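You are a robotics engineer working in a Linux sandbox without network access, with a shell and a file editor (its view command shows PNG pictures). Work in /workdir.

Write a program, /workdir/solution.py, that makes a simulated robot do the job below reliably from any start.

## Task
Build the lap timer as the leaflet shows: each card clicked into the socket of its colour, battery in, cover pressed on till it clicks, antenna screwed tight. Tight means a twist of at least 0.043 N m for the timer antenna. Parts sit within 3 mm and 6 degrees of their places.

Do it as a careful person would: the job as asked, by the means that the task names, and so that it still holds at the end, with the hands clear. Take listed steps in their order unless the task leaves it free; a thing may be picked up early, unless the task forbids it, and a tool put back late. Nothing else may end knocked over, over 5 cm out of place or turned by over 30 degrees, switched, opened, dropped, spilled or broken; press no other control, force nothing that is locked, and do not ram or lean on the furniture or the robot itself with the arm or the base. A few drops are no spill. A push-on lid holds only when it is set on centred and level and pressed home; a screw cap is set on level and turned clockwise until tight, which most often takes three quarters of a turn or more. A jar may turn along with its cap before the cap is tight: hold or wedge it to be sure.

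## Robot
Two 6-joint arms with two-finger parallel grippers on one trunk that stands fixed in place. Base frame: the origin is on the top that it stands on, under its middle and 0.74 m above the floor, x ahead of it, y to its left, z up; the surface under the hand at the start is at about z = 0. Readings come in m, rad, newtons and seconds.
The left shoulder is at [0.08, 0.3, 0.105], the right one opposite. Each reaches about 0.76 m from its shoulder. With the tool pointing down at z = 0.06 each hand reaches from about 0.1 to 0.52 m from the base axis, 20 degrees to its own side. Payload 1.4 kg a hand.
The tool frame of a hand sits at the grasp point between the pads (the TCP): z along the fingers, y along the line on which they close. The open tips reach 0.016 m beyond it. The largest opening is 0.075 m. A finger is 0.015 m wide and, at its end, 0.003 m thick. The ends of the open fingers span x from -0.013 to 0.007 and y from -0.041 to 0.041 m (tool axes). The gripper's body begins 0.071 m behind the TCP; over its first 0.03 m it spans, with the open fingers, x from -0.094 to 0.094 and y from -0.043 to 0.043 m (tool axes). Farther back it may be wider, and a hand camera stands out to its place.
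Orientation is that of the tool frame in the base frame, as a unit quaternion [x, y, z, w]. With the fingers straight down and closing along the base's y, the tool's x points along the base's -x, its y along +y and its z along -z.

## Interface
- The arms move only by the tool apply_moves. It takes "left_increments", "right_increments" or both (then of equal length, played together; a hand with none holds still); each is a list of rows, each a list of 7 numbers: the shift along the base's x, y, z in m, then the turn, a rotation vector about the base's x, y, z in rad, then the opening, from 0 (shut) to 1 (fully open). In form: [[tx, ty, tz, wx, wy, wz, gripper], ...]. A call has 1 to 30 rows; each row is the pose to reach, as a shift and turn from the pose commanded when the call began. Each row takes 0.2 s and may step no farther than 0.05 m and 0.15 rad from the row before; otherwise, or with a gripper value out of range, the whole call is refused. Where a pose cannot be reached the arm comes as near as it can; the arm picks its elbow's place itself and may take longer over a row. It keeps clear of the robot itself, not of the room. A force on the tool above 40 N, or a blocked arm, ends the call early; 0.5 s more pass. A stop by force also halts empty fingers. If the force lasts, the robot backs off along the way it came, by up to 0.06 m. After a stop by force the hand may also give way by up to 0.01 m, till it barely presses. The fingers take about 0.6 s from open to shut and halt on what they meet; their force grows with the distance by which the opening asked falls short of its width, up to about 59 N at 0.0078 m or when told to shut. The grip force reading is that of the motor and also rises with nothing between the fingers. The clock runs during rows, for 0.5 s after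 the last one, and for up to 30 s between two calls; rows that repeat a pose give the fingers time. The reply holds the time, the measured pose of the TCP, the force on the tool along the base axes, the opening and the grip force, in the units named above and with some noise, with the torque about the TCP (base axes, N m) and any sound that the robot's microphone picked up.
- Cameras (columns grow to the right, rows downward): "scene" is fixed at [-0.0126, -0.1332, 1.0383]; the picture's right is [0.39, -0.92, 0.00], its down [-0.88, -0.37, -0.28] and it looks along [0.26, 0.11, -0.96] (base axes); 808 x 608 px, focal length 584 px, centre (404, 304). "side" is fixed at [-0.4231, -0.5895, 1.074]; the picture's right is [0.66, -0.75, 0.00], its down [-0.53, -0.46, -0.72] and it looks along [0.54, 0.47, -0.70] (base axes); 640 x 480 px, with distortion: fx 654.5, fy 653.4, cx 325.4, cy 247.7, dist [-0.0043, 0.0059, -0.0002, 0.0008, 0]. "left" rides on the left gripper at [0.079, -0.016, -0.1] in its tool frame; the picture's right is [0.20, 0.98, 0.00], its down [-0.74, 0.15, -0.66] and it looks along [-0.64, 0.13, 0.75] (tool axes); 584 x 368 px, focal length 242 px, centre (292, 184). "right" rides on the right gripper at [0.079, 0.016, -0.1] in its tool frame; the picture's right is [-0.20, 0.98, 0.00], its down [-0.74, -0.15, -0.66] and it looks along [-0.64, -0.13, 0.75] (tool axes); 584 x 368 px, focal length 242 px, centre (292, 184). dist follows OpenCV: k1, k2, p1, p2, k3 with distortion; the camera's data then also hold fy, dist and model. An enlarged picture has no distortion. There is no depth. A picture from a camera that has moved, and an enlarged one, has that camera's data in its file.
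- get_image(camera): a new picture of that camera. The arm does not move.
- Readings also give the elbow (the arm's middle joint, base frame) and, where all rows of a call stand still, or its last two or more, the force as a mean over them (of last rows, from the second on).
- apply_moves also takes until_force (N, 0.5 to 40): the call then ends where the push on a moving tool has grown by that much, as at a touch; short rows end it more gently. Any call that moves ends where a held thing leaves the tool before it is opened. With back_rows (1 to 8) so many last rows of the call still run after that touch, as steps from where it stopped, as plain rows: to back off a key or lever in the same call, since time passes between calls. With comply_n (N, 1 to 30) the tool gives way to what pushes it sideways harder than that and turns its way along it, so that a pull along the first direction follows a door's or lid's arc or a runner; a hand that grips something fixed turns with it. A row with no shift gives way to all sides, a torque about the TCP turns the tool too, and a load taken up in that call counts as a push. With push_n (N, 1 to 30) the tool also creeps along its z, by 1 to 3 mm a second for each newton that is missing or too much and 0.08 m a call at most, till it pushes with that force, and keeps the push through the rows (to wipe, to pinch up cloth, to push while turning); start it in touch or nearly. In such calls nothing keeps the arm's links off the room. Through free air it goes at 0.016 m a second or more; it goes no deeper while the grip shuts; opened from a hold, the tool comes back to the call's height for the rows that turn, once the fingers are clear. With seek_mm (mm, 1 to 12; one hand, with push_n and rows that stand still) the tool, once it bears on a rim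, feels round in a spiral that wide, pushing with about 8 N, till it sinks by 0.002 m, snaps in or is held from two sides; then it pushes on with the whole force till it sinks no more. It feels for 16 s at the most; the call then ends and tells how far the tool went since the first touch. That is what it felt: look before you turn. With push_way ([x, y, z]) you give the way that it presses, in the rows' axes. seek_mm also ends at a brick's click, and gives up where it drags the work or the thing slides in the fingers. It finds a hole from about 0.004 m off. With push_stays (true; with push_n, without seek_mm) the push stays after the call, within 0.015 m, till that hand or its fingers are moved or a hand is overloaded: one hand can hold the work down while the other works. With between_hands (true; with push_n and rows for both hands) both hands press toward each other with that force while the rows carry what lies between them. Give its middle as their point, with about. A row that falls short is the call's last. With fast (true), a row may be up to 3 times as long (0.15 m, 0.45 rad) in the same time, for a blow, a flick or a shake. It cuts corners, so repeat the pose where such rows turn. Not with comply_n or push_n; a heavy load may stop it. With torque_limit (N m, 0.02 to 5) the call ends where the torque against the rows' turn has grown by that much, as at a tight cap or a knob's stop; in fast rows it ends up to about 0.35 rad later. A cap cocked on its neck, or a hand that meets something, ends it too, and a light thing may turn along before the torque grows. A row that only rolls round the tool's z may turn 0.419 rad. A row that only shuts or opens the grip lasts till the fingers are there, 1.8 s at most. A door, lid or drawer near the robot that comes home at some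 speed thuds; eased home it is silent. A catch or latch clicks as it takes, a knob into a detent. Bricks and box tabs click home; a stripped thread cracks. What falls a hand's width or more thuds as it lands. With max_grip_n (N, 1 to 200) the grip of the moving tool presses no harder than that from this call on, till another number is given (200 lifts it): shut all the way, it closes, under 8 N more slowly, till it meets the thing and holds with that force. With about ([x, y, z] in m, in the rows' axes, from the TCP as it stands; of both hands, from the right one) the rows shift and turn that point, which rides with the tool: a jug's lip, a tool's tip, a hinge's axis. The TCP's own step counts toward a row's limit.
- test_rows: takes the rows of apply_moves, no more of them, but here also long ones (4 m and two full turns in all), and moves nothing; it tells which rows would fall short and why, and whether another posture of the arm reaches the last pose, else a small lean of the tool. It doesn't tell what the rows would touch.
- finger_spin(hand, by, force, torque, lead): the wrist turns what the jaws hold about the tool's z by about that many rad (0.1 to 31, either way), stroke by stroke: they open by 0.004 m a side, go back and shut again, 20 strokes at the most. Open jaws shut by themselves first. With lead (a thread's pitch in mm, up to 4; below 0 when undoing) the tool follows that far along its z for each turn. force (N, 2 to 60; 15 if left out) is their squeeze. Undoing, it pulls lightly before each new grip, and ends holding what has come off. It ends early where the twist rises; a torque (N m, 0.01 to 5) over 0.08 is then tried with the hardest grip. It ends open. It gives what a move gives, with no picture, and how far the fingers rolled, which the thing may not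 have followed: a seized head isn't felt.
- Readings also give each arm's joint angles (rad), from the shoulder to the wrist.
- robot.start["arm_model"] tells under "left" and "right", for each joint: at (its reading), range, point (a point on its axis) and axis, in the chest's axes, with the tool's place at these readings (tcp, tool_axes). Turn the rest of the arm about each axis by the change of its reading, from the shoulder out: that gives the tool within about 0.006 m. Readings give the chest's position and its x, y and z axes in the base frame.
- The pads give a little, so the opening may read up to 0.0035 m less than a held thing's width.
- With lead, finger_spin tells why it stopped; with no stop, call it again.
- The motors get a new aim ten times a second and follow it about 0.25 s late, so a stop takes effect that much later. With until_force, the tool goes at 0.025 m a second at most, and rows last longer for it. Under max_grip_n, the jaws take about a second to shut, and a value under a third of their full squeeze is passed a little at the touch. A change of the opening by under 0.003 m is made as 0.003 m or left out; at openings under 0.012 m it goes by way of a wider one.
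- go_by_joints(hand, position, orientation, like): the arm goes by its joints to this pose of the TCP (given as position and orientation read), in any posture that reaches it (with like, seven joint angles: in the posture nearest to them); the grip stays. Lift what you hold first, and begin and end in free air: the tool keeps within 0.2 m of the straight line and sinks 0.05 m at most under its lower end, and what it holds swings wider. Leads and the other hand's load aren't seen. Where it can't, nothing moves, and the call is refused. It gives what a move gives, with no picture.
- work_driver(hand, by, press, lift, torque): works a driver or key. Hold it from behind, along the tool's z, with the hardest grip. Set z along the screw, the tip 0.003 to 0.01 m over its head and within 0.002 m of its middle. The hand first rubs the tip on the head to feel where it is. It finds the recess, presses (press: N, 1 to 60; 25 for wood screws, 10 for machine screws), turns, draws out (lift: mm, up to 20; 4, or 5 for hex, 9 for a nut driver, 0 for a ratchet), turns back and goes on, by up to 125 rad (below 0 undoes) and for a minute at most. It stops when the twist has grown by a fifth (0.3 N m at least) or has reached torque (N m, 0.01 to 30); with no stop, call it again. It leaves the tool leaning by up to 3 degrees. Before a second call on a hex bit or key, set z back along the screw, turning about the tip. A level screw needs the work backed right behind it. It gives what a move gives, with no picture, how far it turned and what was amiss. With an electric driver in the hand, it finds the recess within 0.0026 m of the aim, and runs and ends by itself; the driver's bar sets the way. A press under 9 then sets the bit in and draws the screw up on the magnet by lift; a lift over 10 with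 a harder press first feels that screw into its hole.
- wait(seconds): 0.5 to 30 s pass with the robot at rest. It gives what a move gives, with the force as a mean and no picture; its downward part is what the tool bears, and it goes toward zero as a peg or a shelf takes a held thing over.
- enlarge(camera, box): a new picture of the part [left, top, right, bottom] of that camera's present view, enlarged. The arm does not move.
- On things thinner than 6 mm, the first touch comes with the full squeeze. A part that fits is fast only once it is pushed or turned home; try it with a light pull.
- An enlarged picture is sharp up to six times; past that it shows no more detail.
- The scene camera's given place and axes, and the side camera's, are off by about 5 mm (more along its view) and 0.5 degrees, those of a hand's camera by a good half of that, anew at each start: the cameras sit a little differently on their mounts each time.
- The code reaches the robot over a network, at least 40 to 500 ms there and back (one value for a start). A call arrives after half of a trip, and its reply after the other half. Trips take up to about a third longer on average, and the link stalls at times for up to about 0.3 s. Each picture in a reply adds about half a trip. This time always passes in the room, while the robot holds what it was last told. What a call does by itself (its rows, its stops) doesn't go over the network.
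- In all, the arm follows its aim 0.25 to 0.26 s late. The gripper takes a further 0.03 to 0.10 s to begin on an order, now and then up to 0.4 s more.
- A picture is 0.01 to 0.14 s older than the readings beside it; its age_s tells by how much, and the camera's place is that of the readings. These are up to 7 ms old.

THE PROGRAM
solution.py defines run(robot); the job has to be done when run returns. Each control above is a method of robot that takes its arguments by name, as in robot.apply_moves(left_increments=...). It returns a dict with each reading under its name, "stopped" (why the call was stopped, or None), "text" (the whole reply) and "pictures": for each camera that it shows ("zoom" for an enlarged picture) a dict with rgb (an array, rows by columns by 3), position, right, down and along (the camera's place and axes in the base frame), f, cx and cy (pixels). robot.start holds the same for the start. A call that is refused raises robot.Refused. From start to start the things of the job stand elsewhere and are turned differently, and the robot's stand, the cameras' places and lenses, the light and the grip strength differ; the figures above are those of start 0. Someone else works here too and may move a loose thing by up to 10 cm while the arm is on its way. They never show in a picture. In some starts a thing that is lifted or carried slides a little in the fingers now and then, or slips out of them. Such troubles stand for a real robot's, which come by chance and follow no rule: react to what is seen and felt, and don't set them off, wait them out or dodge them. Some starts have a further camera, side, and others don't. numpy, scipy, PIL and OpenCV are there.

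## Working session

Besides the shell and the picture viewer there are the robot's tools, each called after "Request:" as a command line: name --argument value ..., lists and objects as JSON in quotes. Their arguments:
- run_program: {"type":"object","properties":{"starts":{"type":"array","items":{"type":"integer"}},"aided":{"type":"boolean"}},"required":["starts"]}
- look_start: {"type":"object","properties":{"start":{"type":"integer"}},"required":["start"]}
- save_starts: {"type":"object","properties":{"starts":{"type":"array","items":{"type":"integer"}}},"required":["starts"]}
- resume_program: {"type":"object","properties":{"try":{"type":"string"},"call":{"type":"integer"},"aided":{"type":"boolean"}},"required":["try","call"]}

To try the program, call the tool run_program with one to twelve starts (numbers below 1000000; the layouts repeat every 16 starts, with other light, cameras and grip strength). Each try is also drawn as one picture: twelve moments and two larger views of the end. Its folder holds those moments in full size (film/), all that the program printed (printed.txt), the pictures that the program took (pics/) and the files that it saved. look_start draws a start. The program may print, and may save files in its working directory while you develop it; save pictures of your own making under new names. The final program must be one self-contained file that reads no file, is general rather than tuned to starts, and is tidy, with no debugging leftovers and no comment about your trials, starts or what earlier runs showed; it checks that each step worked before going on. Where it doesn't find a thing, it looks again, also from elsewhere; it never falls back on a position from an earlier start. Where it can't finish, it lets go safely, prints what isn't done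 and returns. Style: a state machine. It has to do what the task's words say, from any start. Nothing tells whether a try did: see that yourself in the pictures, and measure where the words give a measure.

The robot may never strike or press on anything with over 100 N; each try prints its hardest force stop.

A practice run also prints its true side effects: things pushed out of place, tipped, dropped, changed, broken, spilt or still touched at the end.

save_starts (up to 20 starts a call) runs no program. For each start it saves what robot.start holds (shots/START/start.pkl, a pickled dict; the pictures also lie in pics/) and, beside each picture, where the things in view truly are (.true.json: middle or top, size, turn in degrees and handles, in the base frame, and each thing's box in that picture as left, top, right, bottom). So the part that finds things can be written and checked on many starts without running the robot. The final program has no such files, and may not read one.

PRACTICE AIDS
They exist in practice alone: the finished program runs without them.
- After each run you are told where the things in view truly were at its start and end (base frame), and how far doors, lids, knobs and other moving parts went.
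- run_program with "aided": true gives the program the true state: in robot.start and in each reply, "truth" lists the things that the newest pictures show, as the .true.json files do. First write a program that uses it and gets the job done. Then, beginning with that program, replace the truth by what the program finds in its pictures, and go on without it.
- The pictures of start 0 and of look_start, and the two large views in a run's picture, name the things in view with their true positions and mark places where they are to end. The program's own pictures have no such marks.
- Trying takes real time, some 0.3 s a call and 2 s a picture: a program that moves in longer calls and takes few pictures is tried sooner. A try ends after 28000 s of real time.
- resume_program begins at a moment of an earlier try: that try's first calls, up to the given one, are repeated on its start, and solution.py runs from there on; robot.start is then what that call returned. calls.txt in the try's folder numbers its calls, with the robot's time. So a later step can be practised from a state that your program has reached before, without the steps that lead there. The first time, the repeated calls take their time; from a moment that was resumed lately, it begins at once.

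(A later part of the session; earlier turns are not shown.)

View /workdir/pics/a.png

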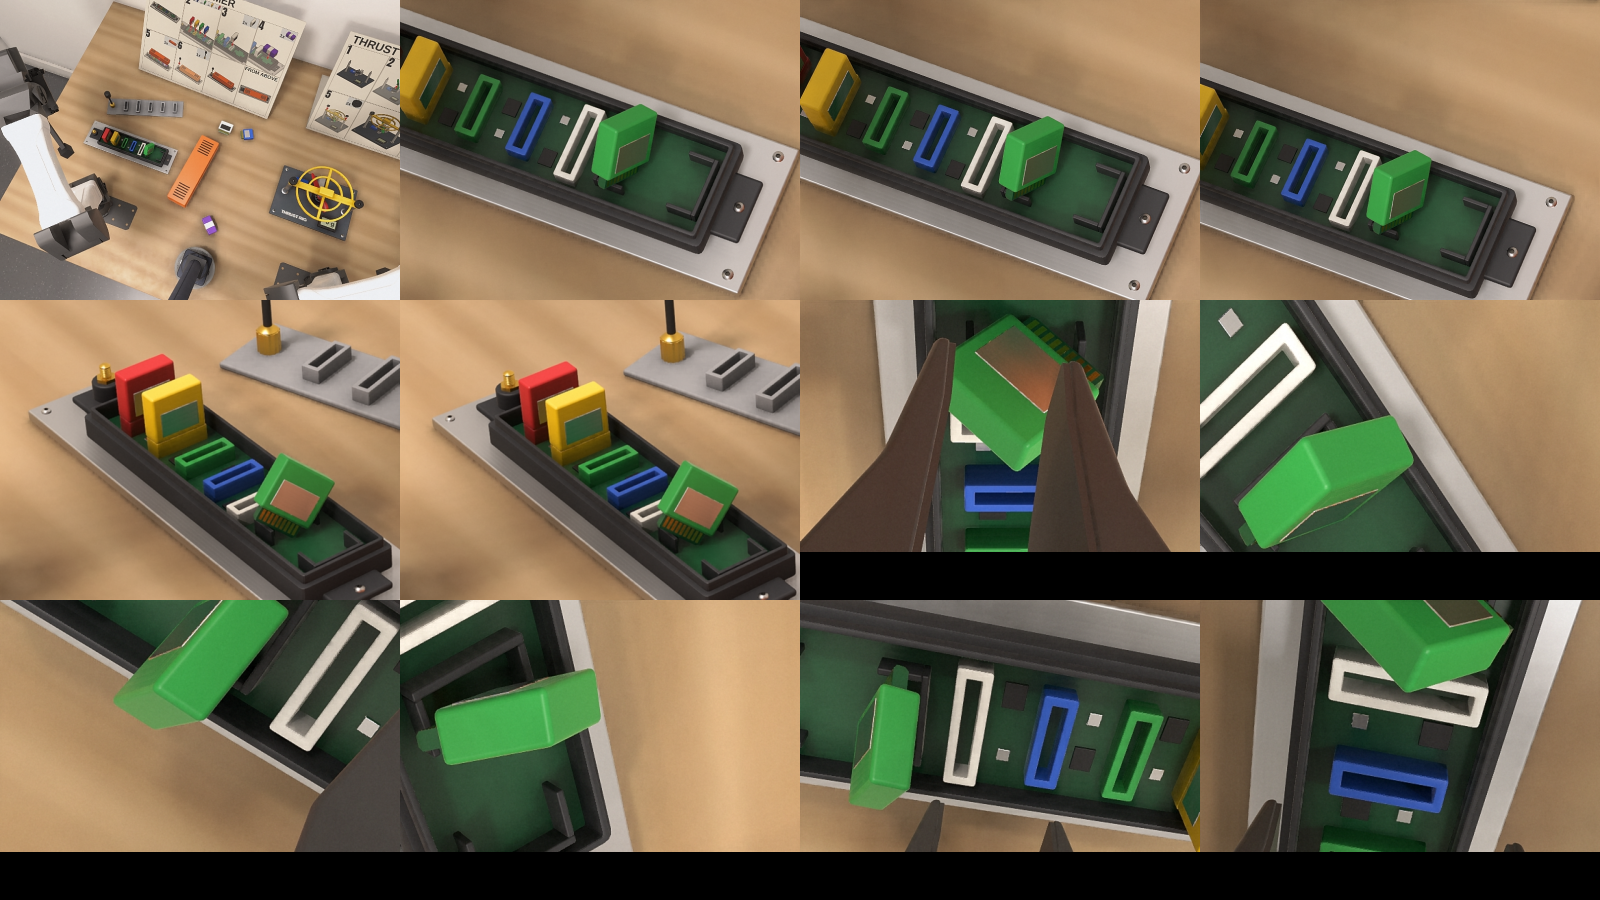

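```bash
cd /workdir; cmp solution.py final_040.py && echo same; ls runs | tail -15; ls runs/040_start161 runs/040_start161/film; cat runs/040_start161/printed.txt | tail -30; ls runs/040_start161/pics | tail -30
```

```text
same
039_start4
039_start6
039_start8
040_start160
040_start161
040_start163
040_start164
040_start166
040_start167
040_start169
040_start170
040_start171
040_start172
040_start174
040_start175
runs/040_start161:
calls.txt
film
film.png
pics
printed.txt
solution.py

runs/040_start161/film:
00_0s.png
01_37s.png
02_77s.png
03_127s.png
04_180s.png
05_256s.png
06_319s.png
07_448s.png
08_617s.png
09_768s.png
10_900s.png
11_1002s.png
The lap timer is built.
499_zoom.json
499_zoom.png
516_zoom.json
516_zoom.png
517_zoom.json
517_zoom.png
518_zoom.json
518_zoom.png
519_zoom.json
519_zoom.png
522_zoom.json
522_zoom.png
526_zoom.json
526_zoom.png
532_zoom.json
532_zoom.png
534_zoom.json
534_zoom.png
537_zoom.json
537_zoom.png
538_zoom.json
538_zoom.png
539_zoom.json
539_zoom.png
575_zoom.json
575_zoom.png
576_zoom.json
576_zoom.png
577_zoom.json
577_zoom.png
```

```bash
cd /workdir; wc -l src/*.py; cat src/p1*.py src/p2*.py
```

```text
    96 src/p1_geometry.py
   287 src/p2_vision.py
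   219 src/p3_things.py
   312 src/p4_arms.py
   347 src/p5_eyes.py
   261 src/p6_plans.py
   433 src/p7_job.py
  1955 total
"""Builds the lap timer: five cards, battery, cover and antenna.

Things are found by matching their shapes to the pictures. The cards lie flat, so the right hand picks
each one up by its edges and gives it to the left hand, which fits every part. A part that the proper
hand cannot take where it lies is first laid down elsewhere. Job, at the end, is the state machine.

Poses are 4 x 4 matrices in metres; shapes are written in millimetres.
"""
import contextlib
import copy
import enum
import functools
import itertools
import re
from collections import Counter, namedtuple

import cv2
import numpy as np
from scipy.optimize import least_squares
from scipy.spatial import ConvexHull
from scipy.spatial.transform import Rotation

# ---------------------------------------------------------------------------------------- geometry

MM = 1e-3
DEG = np.pi / 180
X, Y, Z = range(3)


def frame(axes=np.eye(3), origin=(0, 0, 0)):
    pose = np.eye(4)
    pose[:3, :3], pose[:3, 3] = axes, origin
    return pose


def shift(x=0., y=0., z=0.):
    """A translation given in millimetres."""
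    return frame(origin=(x * MM, y * MM, z * MM))


def turn(axis, angle):
    """A rotation about X, Y or Z, or a stack of them for an array of angles."""
    i, j = (axis + 1) % 3, (axis + 2) % 3
    pose = np.tile(np.eye(4), np.shape(angle) + (1, 1))
    pose[..., i, i] = pose[..., j, j] = np.cos(angle)
    pose[..., j, i], pose[..., i, j] = np.sin(angle), -np.sin(angle)
    return pose


def inv(pose):
    return frame(pose[:3, :3].T, -pose[:3, :3].T @ pose[:3, 3])


def carry(pose, points):
    return np.asarray(points) @ np.swapaxes(pose[..., :3, :3], -1, -2) + (
        pose[:3, 3] if pose.ndim == 2 else pose[:, None, :3, 3])


def twist(six):
    """The pose for a shift and a rotation vector."""
    return frame(Rotation.from_rotvec(six[3:]).as_matrix(), six[:3])


def untwist(pose):
    return np.r_[pose[:3, 3], Rotation.from_matrix(pose[:3, :3]).as_rotvec()]


def apart(a, b):
    """Distance and angle between two poses."""
    six = untwist(inv(a) @ b)
    return np.linalg.norm(six[:3]), np.linalg.norm(six[3:])


def blend(a, b, share):
    return a @ twist(share * untwist(inv(a) @ b))


def levelled(pose, height):
    """The pose stood exactly on whichever of its axes is nearest to upright, at the given height."""
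    up = pose[:3, np.abs(pose[Z, :3]).argmax()]
    up = up * np.sign(up[Z])
    axis = np.cross(up, (0, 0, 1))
    lean = Rotation.from_rotvec(axis / np.sinc(np.arccos(min(up[Z], 1)) / np.pi)).as_matrix()
    return frame(lean @ pose[:3, :3], (*pose[:2, 3], height))


def heading(pose, up):
    """The compass direction of a pose that has the given axis upright."""
    axis = pose[:3, Y if up == X else X]
    return np.arctan2(axis[Y], axis[X])


def ramp(value, low, high):
    return np.clip((value - low) / (high - low), 0, 1)


# ------------------------------------------------------------------------------------------ vision

BENCH = np.array([170., 140., 105.])  # every camera is balanced so that the wood has this colour
HUES = {  # paint: hue in degrees, tolerance, least saturation
    'wood': (57, 18, .11), 'red': (-3, 22, .2), 'orange': (45, 24, .28), 'yellow': (80, 17, .27), 'gold': (75, 22, .27),
    'green': (145, 30, .15), 'board': (150, 45, .08), 'blue': (-128, 30, .15), 'purple': (-58, 30, .15)}
NEUTRALS = {  # paint: brightness relative to the wood where it begins and is sure, most saturation
    'black': (.8, .55, .16), 'dark': (.7, .4, 1), 'white': (.6, .95, .135), 'grey': (.4, .6, .105)}

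Fit = namedtuple('Fit', 'pose quality support')


def tints(rgb):
    r, g, b = np.moveaxis(rgb + 8, -1, 0)
    return (r - g) / (r + g), (g - b) / (g + b)


def likeness(rgb, paint):
    """How well balanced colours match a paint, from 0 to 1."""
    u, v = tints(rgb)
    saturation = np.hypot(u, v)
    if paint in NEUTRALS:
        begins, sure, most = NEUTRALS[paint]
        return ramp(rgb.mean(-1) / BENCH.mean(), begins, sure) * ramp(saturation, most + .03, most - .03)
    hue, tolerance, least = HUES[paint]
    off = np.abs((np.arctan2(v, u) / DEG - hue + 180) % 360 - 180)
    return ramp(off, tolerance + 8, tolerance - 4) * ramp(saturation, least - .04, least + .06)


def white_balance(picture):
    """Channel gains for one camera. The wood is the commonest likely tint where its picture shows the bench."""
    rows, columns = np.mgrid[:picture['rgb'].shape[0]:3, :picture['rgb'].shape[1]:3]
    camera = camera_pose(picture)
    rays = np.dstack([columns - picture['cx'], rows - picture['cy'], np.full(rows.shape, picture['f'])]) @ camera[:3, :3].T
    spots = camera[:2, 3] + rays[..., :2] * camera[Z, 3] / np.maximum(-rays[..., Z:], 1)
    rgb = picture['rgb'][::3, ::3][np.all((spots > (.05, -.5)) & (spots < (.47, .5)), -1)].astype(float)
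    rgb = rgb[rgb[:, 1] > 60]
    tint = np.transpose(tints(rgb))
    usual, trials = np.array(tints(BENCH)), tint[::len(tint) // 300 + 1]
    alike = np.linalg.norm(trials[:, None] - tint, axis=-1) < .04
    wood = alike[np.argmax(alike.sum(1) * np.exp(-np.sum((trials - usual) ** 2, 1) / .15 ** 2))]
    return BENCH / np.median(rgb[wood], 0)


class Solid:
    """A convex piece of one paint: the hull of its corners, rounded outward by a radius."""

    def __init__(self, corners, paint, radius=0., outlined=True):
        self.corners, self.paint, self.radius = np.array(corners, float) * MM, paint, radius * MM
        self.pitch = 4 if paint == 'dark' else 1.2
        hull = ConvexHull(self.corners)
        _, first, face = np.unique(hull.equations.round(5), axis=0, return_index=True, return_inverse=True)
        face = face.ravel()
        self.planes = hull.equations[first]
        self.edges = [(*self.corners[np.delete(triangle, k)], self.planes[face[i], :3], self.planes[face[j], :3])
                      for i, (triangle, near) in enumerate(zip(hull.simplices, hull.neighbors))
                      for k, j in enumerate(near) if outlined and j > i and face[i] != face[j]]


def box(x, y, z, paint, radius=0., outlined=True):
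    spans = [(min(span) + radius, max(span) - radius) for span in (x, y, z)]
    return Solid(list(itertools.product(*spans)), paint, radius, outlined)


def lathe(profile, paint, radius=0., x=0., sides=16, outlined=True):
    """A round piece about an upright axis, from (radius, height) pairs."""
    angles = np.arange(sides) * 2 * np.pi / sides
    return Solid([(x + r * np.cos(a), r * np.sin(a), z) for r, z in profile for a in angles], paint, radius, outlined)


class Shape:
    """What a thing looks like. The paint of its first solid is the one that is searched for."""

    def __init__(self, solids):
        self.solids = solids
        self.paints = np.array([solid.paint for solid in solids] + [''])
        self.corners = np.vstack([solid.corners for solid in solids])
        rows = []
        for k, solid in enumerate(solids):
            for a, b, left, right in solid.edges:
                length = np.linalg.norm(b - a)
                count = min(int(length / (solid.pitch * MM)), 24)
                rows += [(*(a + (b - a) * (i + 1) / (count + 1)), *((b - a) / length), *left, *right, solid.radius, k)
                         for i in range(count)]
        rows = np.reshape(rows, (-1, 14))
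        self.points, self.along, self.left, self.right = np.split(rows[:, :12], 4, axis=1)
        self.radius, self.owner = rows[:, 12:13], rows[:, 13].astype(int)

    def cast(self, eye, points, grow=0.):
        """For rays from the eye through points: the solid hit first (or -1) and where (1 is at the point)."""
        rays = points - eye
        first, which = np.full(len(points), np.inf), np.full(len(points), -1)
        for k, solid in enumerate(self.solids):
            slope = rays @ solid.planes[:, :3].T
            gap = .75 * solid.radius + grow - solid.planes[:, 3] - solid.planes[:, :3] @ eye
            cut = gap / np.where(np.abs(slope) < 1e-12, 1e-12, slope)
            enter, leave = np.where(slope < 0, cut, -np.inf).max(1), np.where(slope >= 0, cut, np.inf).min(1)
            hit = (enter < leave) & (enter > 0) & (enter < first)
            first[hit], which[hit] = enter[hit], k
        return which, first

    def outline(self, eye):
        """Points at which one paint ends as seen from the eye: place, tangent, normal and the two paints."""
        rays = self.points - eye
        i = np.nonzero(np.sum(rays * self.left, 1) * np.sum(rays * self.right, 1) < 0)[0]
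        out = np.cross(self.along[i], rays[i])
        out *= (np.sign(np.sum(out * (self.left[i] + self.right[i]), 1)) / np.linalg.norm(out, axis=1))[:, None]
        points = self.points[i] + out * self.radius[i]
        inner = self.cast(eye, points - out * (.5 * MM + .25 * self.radius[i]))[0]
        outer = self.cast(eye, points + out * .6 * MM)[0]
        shown = (inner == self.owner[i]) & (self.paints[inner] != self.paints[outer])
        return [a[shown] for a in (points, self.along[i], out, self.paints[inner], self.paints[outer])]


class View:
    """A picture with its camera's pose. Screens (shape, pose, margin) and balls, both in the camera's frame,
    hide parts of it."""

    def __init__(self, picture, gains, pose, screens=(), balls=np.zeros((0, 4))):
        self.rgb = cv2.GaussianBlur((picture['rgb'] * gains).astype(np.float32), (0, 0), .8)
        self.focal = np.array([picture['f'], picture.get('fy') or picture['f']])
        self.centre = np.array([picture['cx'], picture['cy']])
        self.size = np.array(self.rgb.shape[1::-1])
        self.pose, self.screens, self.balls = pose, list(screens), balls

    def pixel(self, seen):
        """Where points in the camera's frame lie in the picture."""
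        return self.centre + self.focal * seen[..., :2] / np.maximum(seen[..., 2:], MM)

    def shows(self, pixels, border=2):
        return np.all((pixels > border) & (pixels < self.size - border), -1)

    def uncovered(self, seen, others=()):
        """Which points, given in the camera's frame, are in the picture with nothing before them."""
        distance = np.linalg.norm(seen, axis=1, keepdims=True)
        along = seen / distance @ self.balls[:, :3].T
        behind = (along > 0) & (along < distance) & (np.sum(self.balls[:, :3] ** 2, 1) - along ** 2 < self.balls[:, 3] ** 2)
        free = self.shows(self.pixel(seen), 4) & (seen[:, Z] > 20 * MM) & ~behind.any(1)
        for screen, place, margin in self.screens + [(shape, inv(self.pose) @ pose, .5 * MM) for shape, pose in others]:
            free &= screen.cast(inv(place)[:3, 3], carry(inv(place), seen), margin)[1] > 1
        return free

    def colours(self, pixels):
        pixels = np.clip(pixels - .5, -10, 10000).astype(np.float32)
        return cv2.remap(self.rgb, pixels[..., 0], pixels[..., 1], cv2.INTER_LINEAR, borderMode=cv2.BORDER_REPLICATE)


def camera_pose(picture):
    axes = np.array([picture['right'], picture['down'], picture['along']]).T
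    return frame(Rotation.from_matrix(axes).as_matrix(), picture['position'])


def measure_edges(view, shape, pose, reach, others):
    """Looks across the expected outline for the real one. Gives, for each point, how it moves with the
    pose (pixels per twist), how far off it is (pixels), how clear it is, and the pixels per metre."""
    placed = inv(view.pose) @ pose
    points, along, out, inner, outer = shape.outline(inv(placed)[:3, 3])
    seen = carry(placed, points)
    keep = view.uncovered(seen, others)
    if keep.sum() < 6:
        return None
    points, along, out, inner, outer, seen = (a[keep] for a in (points, along, out, inner, outer, seen))
    pixels = view.pixel(seen)
    tangent = view.pixel(carry(placed, points + .1 * MM * along)) - pixels
    tangent /= np.linalg.norm(tangent, axis=1, keepdims=True) + 1e-12
    normal = tangent @ [[0, 1], [-1, 0]]
    normal *= np.sign(np.sum(normal * (view.pixel(carry(placed, points + .1 * MM * out)) - pixels), 1))[:, None]

    scale = view.focal[0] / np.median(seen[:, Z])
    far = int(np.clip(reach * scale, 3, 60))
    steps = np.arange(-far - 3, far + 4)
    lines = pixels[:, None] + normal[:, None] * steps[:, None]
    rgb = np.mean([view.colours(lines + k * tangent[:, None]) for k in (-1.5, 0, 1.5)], 0)
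    contrast = np.linalg.norm(rgb[:, 3:-1] - rgb[:, 1:-3], axis=-1)
    before, after = (rgb[:, :-6] + rgb[:, 1:-5]) / 2, (rgb[:, 6:] + rgb[:, 5:-1]) / 2
    here = contrast[:, 1:-1]
    clear = np.minimum(here / (12 + .12 * before.mean(-1)), 1) * view.shows(lines[:, 3:-3])
    clear *= (here >= contrast[:, :-2]) & (here > contrast[:, 2:])
    for paint in set(inner):
        k = inner == paint
        if paint == 'dark':
            clear[k] *= ramp(before[k].sum(-1) / (after[k].sum(-1) + 1), .9, .7)
        else:
            clear[k] *= likeness(before[k], paint) * (1 - .85 * likeness(after[k], paint))
    for paint in set(outer) - {''}:
        k = outer == paint
        clear[k] *= .4 + .6 * likeness(after[k], paint)
    i, j = np.arange(len(points)), np.argmax(clear * np.exp(-.5 * (steps[3:-3] / far) ** 2) * (1 + here / 200), 1)
    a, b, c = (contrast[i, j + k] for k in range(3))
    off = steps[3:-3][j] + np.clip(.5 * (a - c) / np.minimum(a - 2 * b + c, -1e-6), -.5, .5)

    pull = np.c_[normal, -np.sum(normal * seen[:, :2], 1) / seen[:, Z]] * view.focal[0] / seen[:, 2:] @ placed[:3, :3]
    return np.c_[pull, np.cross(points, pull)], off, clear[i, j], np.full(len(off), scale)


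def converge(views, shape, guess, pose, freedom, reach, others):
    """Moves a shape from a pose until its outline matches the views, looking less far in each round."""
    for far in np.r_[np.geomspace(reach, .8, 7), .8]:
        found = [measure_edges(view, shape, pose, far * MM, others) for view in views]
        if not any(found):
            return Fit(guess, 0., 0)
        slope, off, clear, scale = (np.concatenate(a) for a in zip(*filter(None, found)))
        drift, step = untwist(inv(guess) @ pose), np.zeros(6)
        for width in np.geomspace(max(.7 * far, .2), .2, 6):
            noise = np.maximum(.7, width * MM * scale)
            weight = clear / (1 + ((off - slope @ step) / noise) ** 2) ** 2 / (2 * noise) ** 2
            step = np.linalg.solve(slope.T @ (slope * weight[:, None]) + np.diag(freedom ** -2),
                                   slope.T @ (weight * off) - drift / freedom ** 2)
        pose = pose @ twist(step)
    good = (clear > .15) & (np.abs(off - slope @ step) < np.maximum(1.2, .35 * MM * scale))
    return Fit(pose, good.mean(), int(good.sum()))


def fit(views, shape, guess, doubt, reach=6, others=(), enough=.85):
    """The pose in which a shape matches the views. The doubt about the guess is along and about its own
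    axes (mm, degrees), and others may hide the shape. A poor match is tried again from around the guess."""
    freedom = np.array(doubt) * np.repeat([MM, DEG], 3)
    best = converge(views, shape, guess, guess, freedom, reach, others)
    for factor, axis in itertools.product((1, -1, 2, -2), np.nonzero(np.array(doubt) >= 3)[0]):
        if best.quality > enough:
            break
        trial = converge(views, shape, guess, guess @ twist(factor * freedom * np.eye(6)[axis]), freedom, reach, others)
        if trial.quality > best.quality + .06 and trial.support > best.support:
            best = trial
    return best


def grid(half, cell):
    xs, ys = np.meshgrid(*(np.arange(-round(h / cell), round(h / cell) + 1) * cell for h in half))
    return np.stack([xs, ys, 0 * xs], -1)


def match_tile(view, shape, centre, half, attitudes, cell):
    """Slides the shape over a level patch. Gives for each place its best score, attitude and position."""
    eye = view.pose[:3, 3] - centre

    def shadow(points):
        return (eye + (points - eye) * eye[Z] / np.maximum(eye[Z] - points[:, Z:], 20 * MM))[:, :2]

    rim = max(round(6 * MM / cell), 3)
    extent = np.max([np.abs(shadow(carry(attitude, shape.corners))).max(0) for attitude in attitudes], 0)
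    columns, rows = (np.minimum(extent, .4) / cell).astype(int) + rim + 2
    area = grid(half + cell * np.array([columns, rows]), cell) + centre
    seen = carry(inv(view.pose), area)
    rgb, shown = view.colours(view.pixel(seen)), view.shows(view.pixel(seen)) & (seen[..., Z] > 20 * MM)
    paints = list(dict.fromkeys(shape.paints[:-1]))
    maps = [(likeness(rgb, paint) * shown).astype(np.float32) for paint in paints + ['wood']]
    if maps[0].sum() < 10:
        return None

    def share(evidence, mask):
        return cv2.matchTemplate(evidence, (mask / max(mask.sum(), 1)).astype(np.float32), cv2.TM_CCORR)

    scores = []
    for attitude in attitudes:
        stencil = np.zeros((2 * rows + 1, 2 * columns + 1), np.uint8)
        for solid in sorted(shape.solids, key=lambda solid: attitude[Z, :3] @ solid.corners.mean(0)):
            hull = cv2.convexHull((16 * (shadow(carry(attitude, solid.corners)) / cell + (columns, rows))).astype(np.int32))
            cv2.fillConvexPoly(stencil, hull, 1 + paints.index(solid.paint), shift=4)
        outside = cv2.dilate(stencil, np.ones((2 * rim + 1,) * 2)).astype(bool) & ~cv2.dilate(stencil, None).astype(bool)
        score = share(maps[0], stencil == 1) * (1 - share(maps[0], outside)) * (.2 + .8 * share(maps[-1], outside))
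        others = [k for k in range(1, len(paints)) if np.any(stencil == k + 1)]
        if others:
            score *= .3 + .7 * np.mean([share(maps[k], stencil == k + 1) for k in others], 0)
        scores.append(score)
    return np.max(scores, 0).ravel(), np.argmax(scores, 0).ravel(), area[rows:-rows, columns:-columns].reshape(-1, 3)


def search(view, shape, region, height, attitudes, cell, keep=1, spacing=15 * MM):
    """The best (score, pose) pairs for a shape whose origin lies at a height within a region (low, high)."""
    low, high = np.array(region, float)
    depth = max(np.abs(carry(attitude, shape.corners)[:, Z]).max() for attitude in attitudes)
    counts = np.ceil((high - low) / max(3 * cell * (view.pose[Z, 3] - height) / depth, .1)).astype(int)
    half = (high - low) / counts / 2
    centres = [np.r_[low + half * (2 * np.array(k) + 1), height] for k in np.ndindex(*counts)]
    tiles = list(filter(None, (match_tile(view, shape, centre, half, attitudes, cell) for centre in centres)))
    if not tiles:
        return []
    scores, chosen, places = (np.concatenate(a) for a in zip(*tiles))
    found = []
    while len(found) < keep and scores.max() > .04:
        best = scores.argmax()
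        found.append((scores[best], frame(origin=places[best]) @ attitudes[chosen[best]]))
        scores[np.linalg.norm(places - places[best], axis=1) < spacing] = 0
    return found
```

```bash
cd /workdir; cat src/p3*.py
```

```text
# ------------------------------------------------------------------------------------------ things

CARD_COLOURS = ('red', 'yellow', 'green', 'blue', 'white')
SOCKET_TOP = 20.6
STUD_X = -109.5
ANTENNA_ENDS = {-34.5: 12.4, 31: 16.6}  # height: width, of its nut and its knob
LEAFLET_LEAN = .42


def socket_x(colour):
    return -66.8 + 26 * CARD_COLOURS.index(colour)


def half_width(colour):
    return 18.5 if colour == 'white' else 15


def walls(x, y, z, thickness, paint, radius):
    """Four walls round the opening x by y."""
    long = (x[0] - thickness, x[1] + thickness)
    return [box(*spans, z, paint, radius) for spans in (
        (long, (y, y + thickness)), (long, (-y, -y - thickness)),
        ((x[0], long[0]), (-y, y)), ((x[1], long[1]), (-y, y)))]


def timer_shape():
    """The fixed base. Its x runs from the antenna's stud to the battery bay."""
    solids = [box((-130.4, 130.4), (-37.8, 37.8), (0, 4), 'grey', .3),
              box((-84.8, 103.1), (-22.1, 22.1), (4, 11), 'board', outlined=False),
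              box((-121.8, -89.6), (-15.8, 15.8), (4, 7.3), 'black', .5),
              box((107.8, 121.8), (-15.8, 15.8), (4, 7.3), 'black', .5),
              lathe([(7.7, 7.8), (7.7, 17.4)], 'black', .5, STUD_X),
              lathe([(5, 17.9), (5, 21)], 'gold', x=STUD_X, outlined=False),
              lathe([(3, 21), (3, 26)], 'gold', x=STUD_X, outlined=False)]
    solids += walls((-84.8, 103.1), 22.1, (4, 16.5), 4.8, 'black', .8)
    solids += walls((-84.8, 103.1), 22.1, (11, SOCKET_TOP), 1.7, 'black', .3)
    for colour in CARD_COLOURS:
        x, y = socket_x(colour), half_width(colour) + .1
        solids.append(box((x - 5.1, x + 5.1), (-y, y), (11, SOCKET_TOP), colour, .5))
    for end, inward in ((52.2, 1), (99.1, -1)):
        solids.append(box((end, end - 2 * inward), (-14.6, 14.6), (11, 19.7), 'black', .2))
        solids += [box((end, end + 12 * inward), (12.6 * s, 14.6 * s), (11, 19.7), 'black', .2) for s in (1, -1)]
    return Shape(solids)


def rig_shape():
    """The thrust rig of the next job: a yellow guard over a dark plate."""
    ring = [(66 * np.cos(a), 66 * np.sin(a)) for a in np.arange(17) * np.pi / 8]
    bars = [Solid([(x * k, y * k, z) for x, y in pair for k in (.94, 1.05) for z in (2, 8)], 'yellow', outlined=False)
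            for pair in zip(ring, ring[1:])]
    return Shape(bars + [box((-72, 72), (-104, 104), (-100, -94), 'black', outlined=False)])


def yaws(step, span=360):
    return [turn(Z, angle * DEG) for angle in np.arange(0, span, step)]


def rolled(axis, angle, rise, step):
    """Attitudes, a step apart in heading, of a thing that has rolled about one of its axes and so risen by some mm."""
    return [shift(z=rise) @ yaw @ turn(axis, angle * DEG) for yaw in yaws(step)]


def from_above(height):
    """Tool poses on a part that close across it, with the pads' middle at a height."""
    return [shift(z=height) @ yaw @ turn(Y, (180 + tilt) * DEG) @ shift(-1, 0, -9) for tilt in (0, 12, -12) for yaw in yaws(180)]


class Thing:
    """Something on the bench. Blocks are boxes (x, y, z spans) that the hands must keep out of; it rests
    in one of the attitudes with its origin at the height."""

    def __init__(self, name, shape, blocks, attitudes=(), height=0, cell=0):
        self.name, self.shape, self.attitudes = name, shape, attitudes
        self.blocks, self.height, self.cell = np.array(blocks, float) * MM, height * MM, cell * MM
        self.low, self.high = self.blocks[:, :, 0].min(0), self.blocks[:, :, 1].max(0)
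        self.pose, self.last_seen = None, np.array([.25, 0, 0])
        self.tumbled, self.berths, self.fitted, self.fallen = [], [], False, False

    def lose(self, near, fallen=True):
        """Forgets where it is, except that it should be near a pose."""
        self.pose, self.last_seen, self.fallen = None, np.r_[near[:2, 3], 0], self.fallen or fallen

    def bulk(self):
        return Shape([box(*spans, 'black', outlined=False) for spans in self.blocks / MM])

    @property
    def likely(self):
        """The poses that it has in its berths, which are (thing, pose on that thing)."""
        return [host.pose @ pose for host, pose in self.berths if host.pose is not None]

    @property
    def stances(self):
        """The groups of attitudes in which to look for it."""
        return [self.attitudes] + (self.tumbled if self.fallen else [])


# A part without a chamfer goes in corner first: the corner dips to a depth, starting so far inward of its place,
# and slides beyond that place (mm), while the part leans along and across (degrees).
Tuck = namedtuple('Tuck', 'depth inward beyond along across')


class Part(Thing):
    """A thing to be fitted. Seats are its equally good final poses on the timer, which it first touches when
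    it is engage mm short of them. The fingertips reach bite mm below its top; squeeze and push are in newtons.
    Takings are the left tool's poses, the plainest first, on a part that it takes from the right hand. Tumbled
    are the groups of attitudes that it may have after a fall."""

    def __init__(self, kind, *thing, seats, engage, bite, squeeze, push, takings, tumbled, tuck=None):
        super().__init__(*thing)
        self.kind, self.seats, self.engage, self.bite = kind, seats, engage, bite
        self.squeeze, self.push, self.tuck, self.takings, self.tumbled = squeeze, push, tuck, takings, tumbled

    def width(self, direction):
        """Its size along whichever of its axes is nearest to a direction."""
        return (self.high - self.low)[np.abs(direction).argmax()]


def make_card(colour):
    """The card's x points to its connector and its z out of a labelled face."""
    y, label = half_width(colour), 'black' if colour == 'white' else 'grey'
    shape = Shape([box((-13.5, 13.5), (-y, y), (-5.5, 5.5), colour, 1.3),
                   box((-3.5, 10.4), (4 - y, y - 4), (5.3, 5.7), label),
                   box((-3.5, 10.4), (4 - y, y - 4), (-5.3, -5.7), label),
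                   box((13.5, 20.9), (3 - y, y - 3), (-2, 2), 'green' if colour != 'green' else 'gold', outlined=False)])
    blocks = [((-13.5, 13.5), (-y, y), (-5.5, 5.5)), ((13.5, 20.9), (3 - y, y - 3), (-2, 2))]
    leans = [(X, (90,)), (Y, (90, -90)), (X, (30, 60, -30, -60)), (Y, (30, 60, -30, -60))]
    return Part('card', f'{colour} card', shape, blocks, yaws(15), 5.5, 2, engage=7.4, bite=9.5, squeeze=30, push=20,
                seats=[shift(socket_x(colour), 0, SOCKET_TOP + 13.5) @ turn(Y, 90 * DEG)],
                takings=[shift(-6.5, -1) @ turn(Y, 90 * DEG) @ turn(Z, -90 * DEG) @ turn(Y, tilt * DEG) @ shift(z=-7)
                         for tilt in (0, 8, 12, 16, 20)],
                tumbled=[[attitude for angle in angles for attitude in rolled(axis, angle, 8, 20)] for axis, angles in leans])


def make_battery():
    """Its white band goes over the top, but not round the bottom."""
    shape = Shape([box((-23, 23), (-12, 12), (-11, 11), 'purple', 2),
                   box((-7, 7), (-12.2, 12.2), (-8.2, 11.2), 'white', 0)])
    return Part('battery', 'battery', shape, [((-23, 23), (-12, 12), (-11, 11))], yaws(15, 180), 11, 2.5,
                engage=8.7, bite=11, squeeze=35, push=12, tuck=Tuck(6, 4.5, -5, 7, 11),
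                seats=[shift(75.65, 0, 22) @ yaw for yaw in yaws(180)], takings=from_above(7),
                tumbled=[rolled(X, 90, 1, 15), rolled(X, 180, 0, 15), rolled(Y, 90, 12, 15)])


def make_cover():
    vents = [box((x - 1.5, x + 1.5), (-16, 16), (18.3, 18.7), 'dark') for k in range(6) for x in (51.5 + 7 * k, -51.5 - 7 * k)]
    hollow = box((-96.8, 96.8), (-24.8, 24.8), (-18.7, -18.3), 'dark')
    shape = Shape([box((-99, 99), (-27, 27), (-18.5, 18.5), 'orange', 1), hollow] + vents)
    return Part('cover', 'cover', shape, [((-99, 99), (-27, 27), (-18.5, 18.5))], yaws(5, 180), 18.5, 4,
                engage=4.1, bite=22, squeeze=45, push=22, tuck=Tuck(3.5, -2, 3.5, 1.2, 3.5),
                seats=[shift(9.1, 0, 35) @ yaw for yaw in yaws(180)], takings=from_above(3.5),
                tumbled=[rolled(X, 90, 8.5, 5), rolled(X, 180, 0, 5)])


def make_antenna(holder):
    shape = Shape([lathe([(2.55, 19), (8.3, 25)], 'black'), lathe([(5.8, 24.5), (5.8, 38.5)], 'black', 2.5),
                   lathe([(2.55, -26), (2.55, 19)], 'black'),
                   lathe([(6.2, -40.5), (6.2, -28.5)], 'gold', .5), lathe([(6, -28), (3, -25)], 'gold')])
    part = Part('antenna', 'antenna', shape, [((-8.3, 8.3), (-8.3, 8.3), (-41, 41))], [np.eye(4)], 45, 1.5,
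                engage=6, bite=17, squeeze=25, push=3, seats=[shift(STUD_X, 0, 61) @ yaw for yaw in yaws(20)],
                takings=[shift(z=40) @ turn(Y, 180 * DEG) @ turn(Z, -90 * DEG)],
                tumbled=[rolled(Y, -88, -37.7, 6)])
    part.berths = [(holder, shift(x, 0, 45)) for x in (-97.5, 97.5)]
    return part


def make_timer():
    blocks = [((-130.4, 130.4), (-37.8, 37.8), (-2, 4)), ((-122, 122), (-15.8, 15.8), (4, 7.3)),
              ((-89.6, 107.8), (-26.9, 26.9), (4, SOCKET_TOP)), ((STUD_X - 8.2, STUD_X + 8.2), (-8.2, 8.2), (4, 26))]
    return Thing('timer', timer_shape(), blocks, yaws(5, 180), 2, 5)


def make_holder():
    blocks = [((-112, 112), (-26, 26), (0, 4)), ((-100, 100), (-19, 19), (4, 13))]
    return Thing('holder', Shape([box((-112.3, 112.3), (-25.7, 25.7), (0, 4), 'grey', .5)]), blocks, yaws(5, 180), 0, 5)


def make_rig():
    blocks = [((-74, 74), (-106, 106), (-100, -70)), ((-70, 70), (-94, 94), (-70, 24))]
    return Thing('thrust rig', rig_shape(), blocks, [np.eye(4)], 100, 4)


def make_leaflet():
    """A sheet that leans back from its foot."""
    blocks = [((LEAFLET_LEAN * z - 4, 200), (-222, 222), (z, z + 55)) for z in range(0, 275, 55)]
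    return Thing('leaflet', None, blocks, [turn(Z, angle * DEG) for angle in range(-9, 10, 2)])


def make_stand():
    """The robot's camera pole, and the feet of its arms with the room that it keeps round them."""
    blocks = [((-x, x), (-y, y), (0, top)) for x, y, top in ((52, 28, 60), (28, 52, 60), (44, 44, 130))]
    blocks += [((-30 - .37 * z, 55 - .37 * z), (-30, 30), (z, z + 80)) for z in range(130, 600, 80)]
    blocks += [(x, (y - half, y + half), (0, top)) for y in (300, -300)
               for x, half, top in (((9, 111), 119, 28), ((30, 90), 111, 58), ((15, 105), 50, 62))]
    stand = Thing('stand', None, blocks)
    stand.pose = np.eye(4)
    return stand


def make_fence():
    """Room for whatever may stand, as yet unseen, on the bench to the right of its origin."""
    return Thing('fence', None, [((130, 700), (-700, 0), (0, 130)), ((410, 700), (-700, 0), (130, 275))])


def finger_solids(width):
    """Both fingers in the tool frame, for an opening in metres."""
    levels = [(14.7, -5.3, 7.5, 0, 3), (-10, -24.3, 8.3, 0, 6.4), (-40, -53, 9.2, 2.5, 17.5), (-68, -88, 11, 4, 30)]
    solids = []
    for side in (1, -1):
        rings = [[(x, side * (width / 2 / MM + y), z) for x, y in ((back, inner), (front, inner), (front - 1, outer), (back / 2, outer))]
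                 for z, back, front, inner, outer in levels]
        solids += [Solid(rings[k] + rings[k + 1], 'black', outlined=k < 2) for k in range(3)]
    return solids


def hand_shape(width):
    return Shape(finger_solids(width) + [box((-90, 8), (-55, 55), (-200, -68), 'black', outlined=False)])
```

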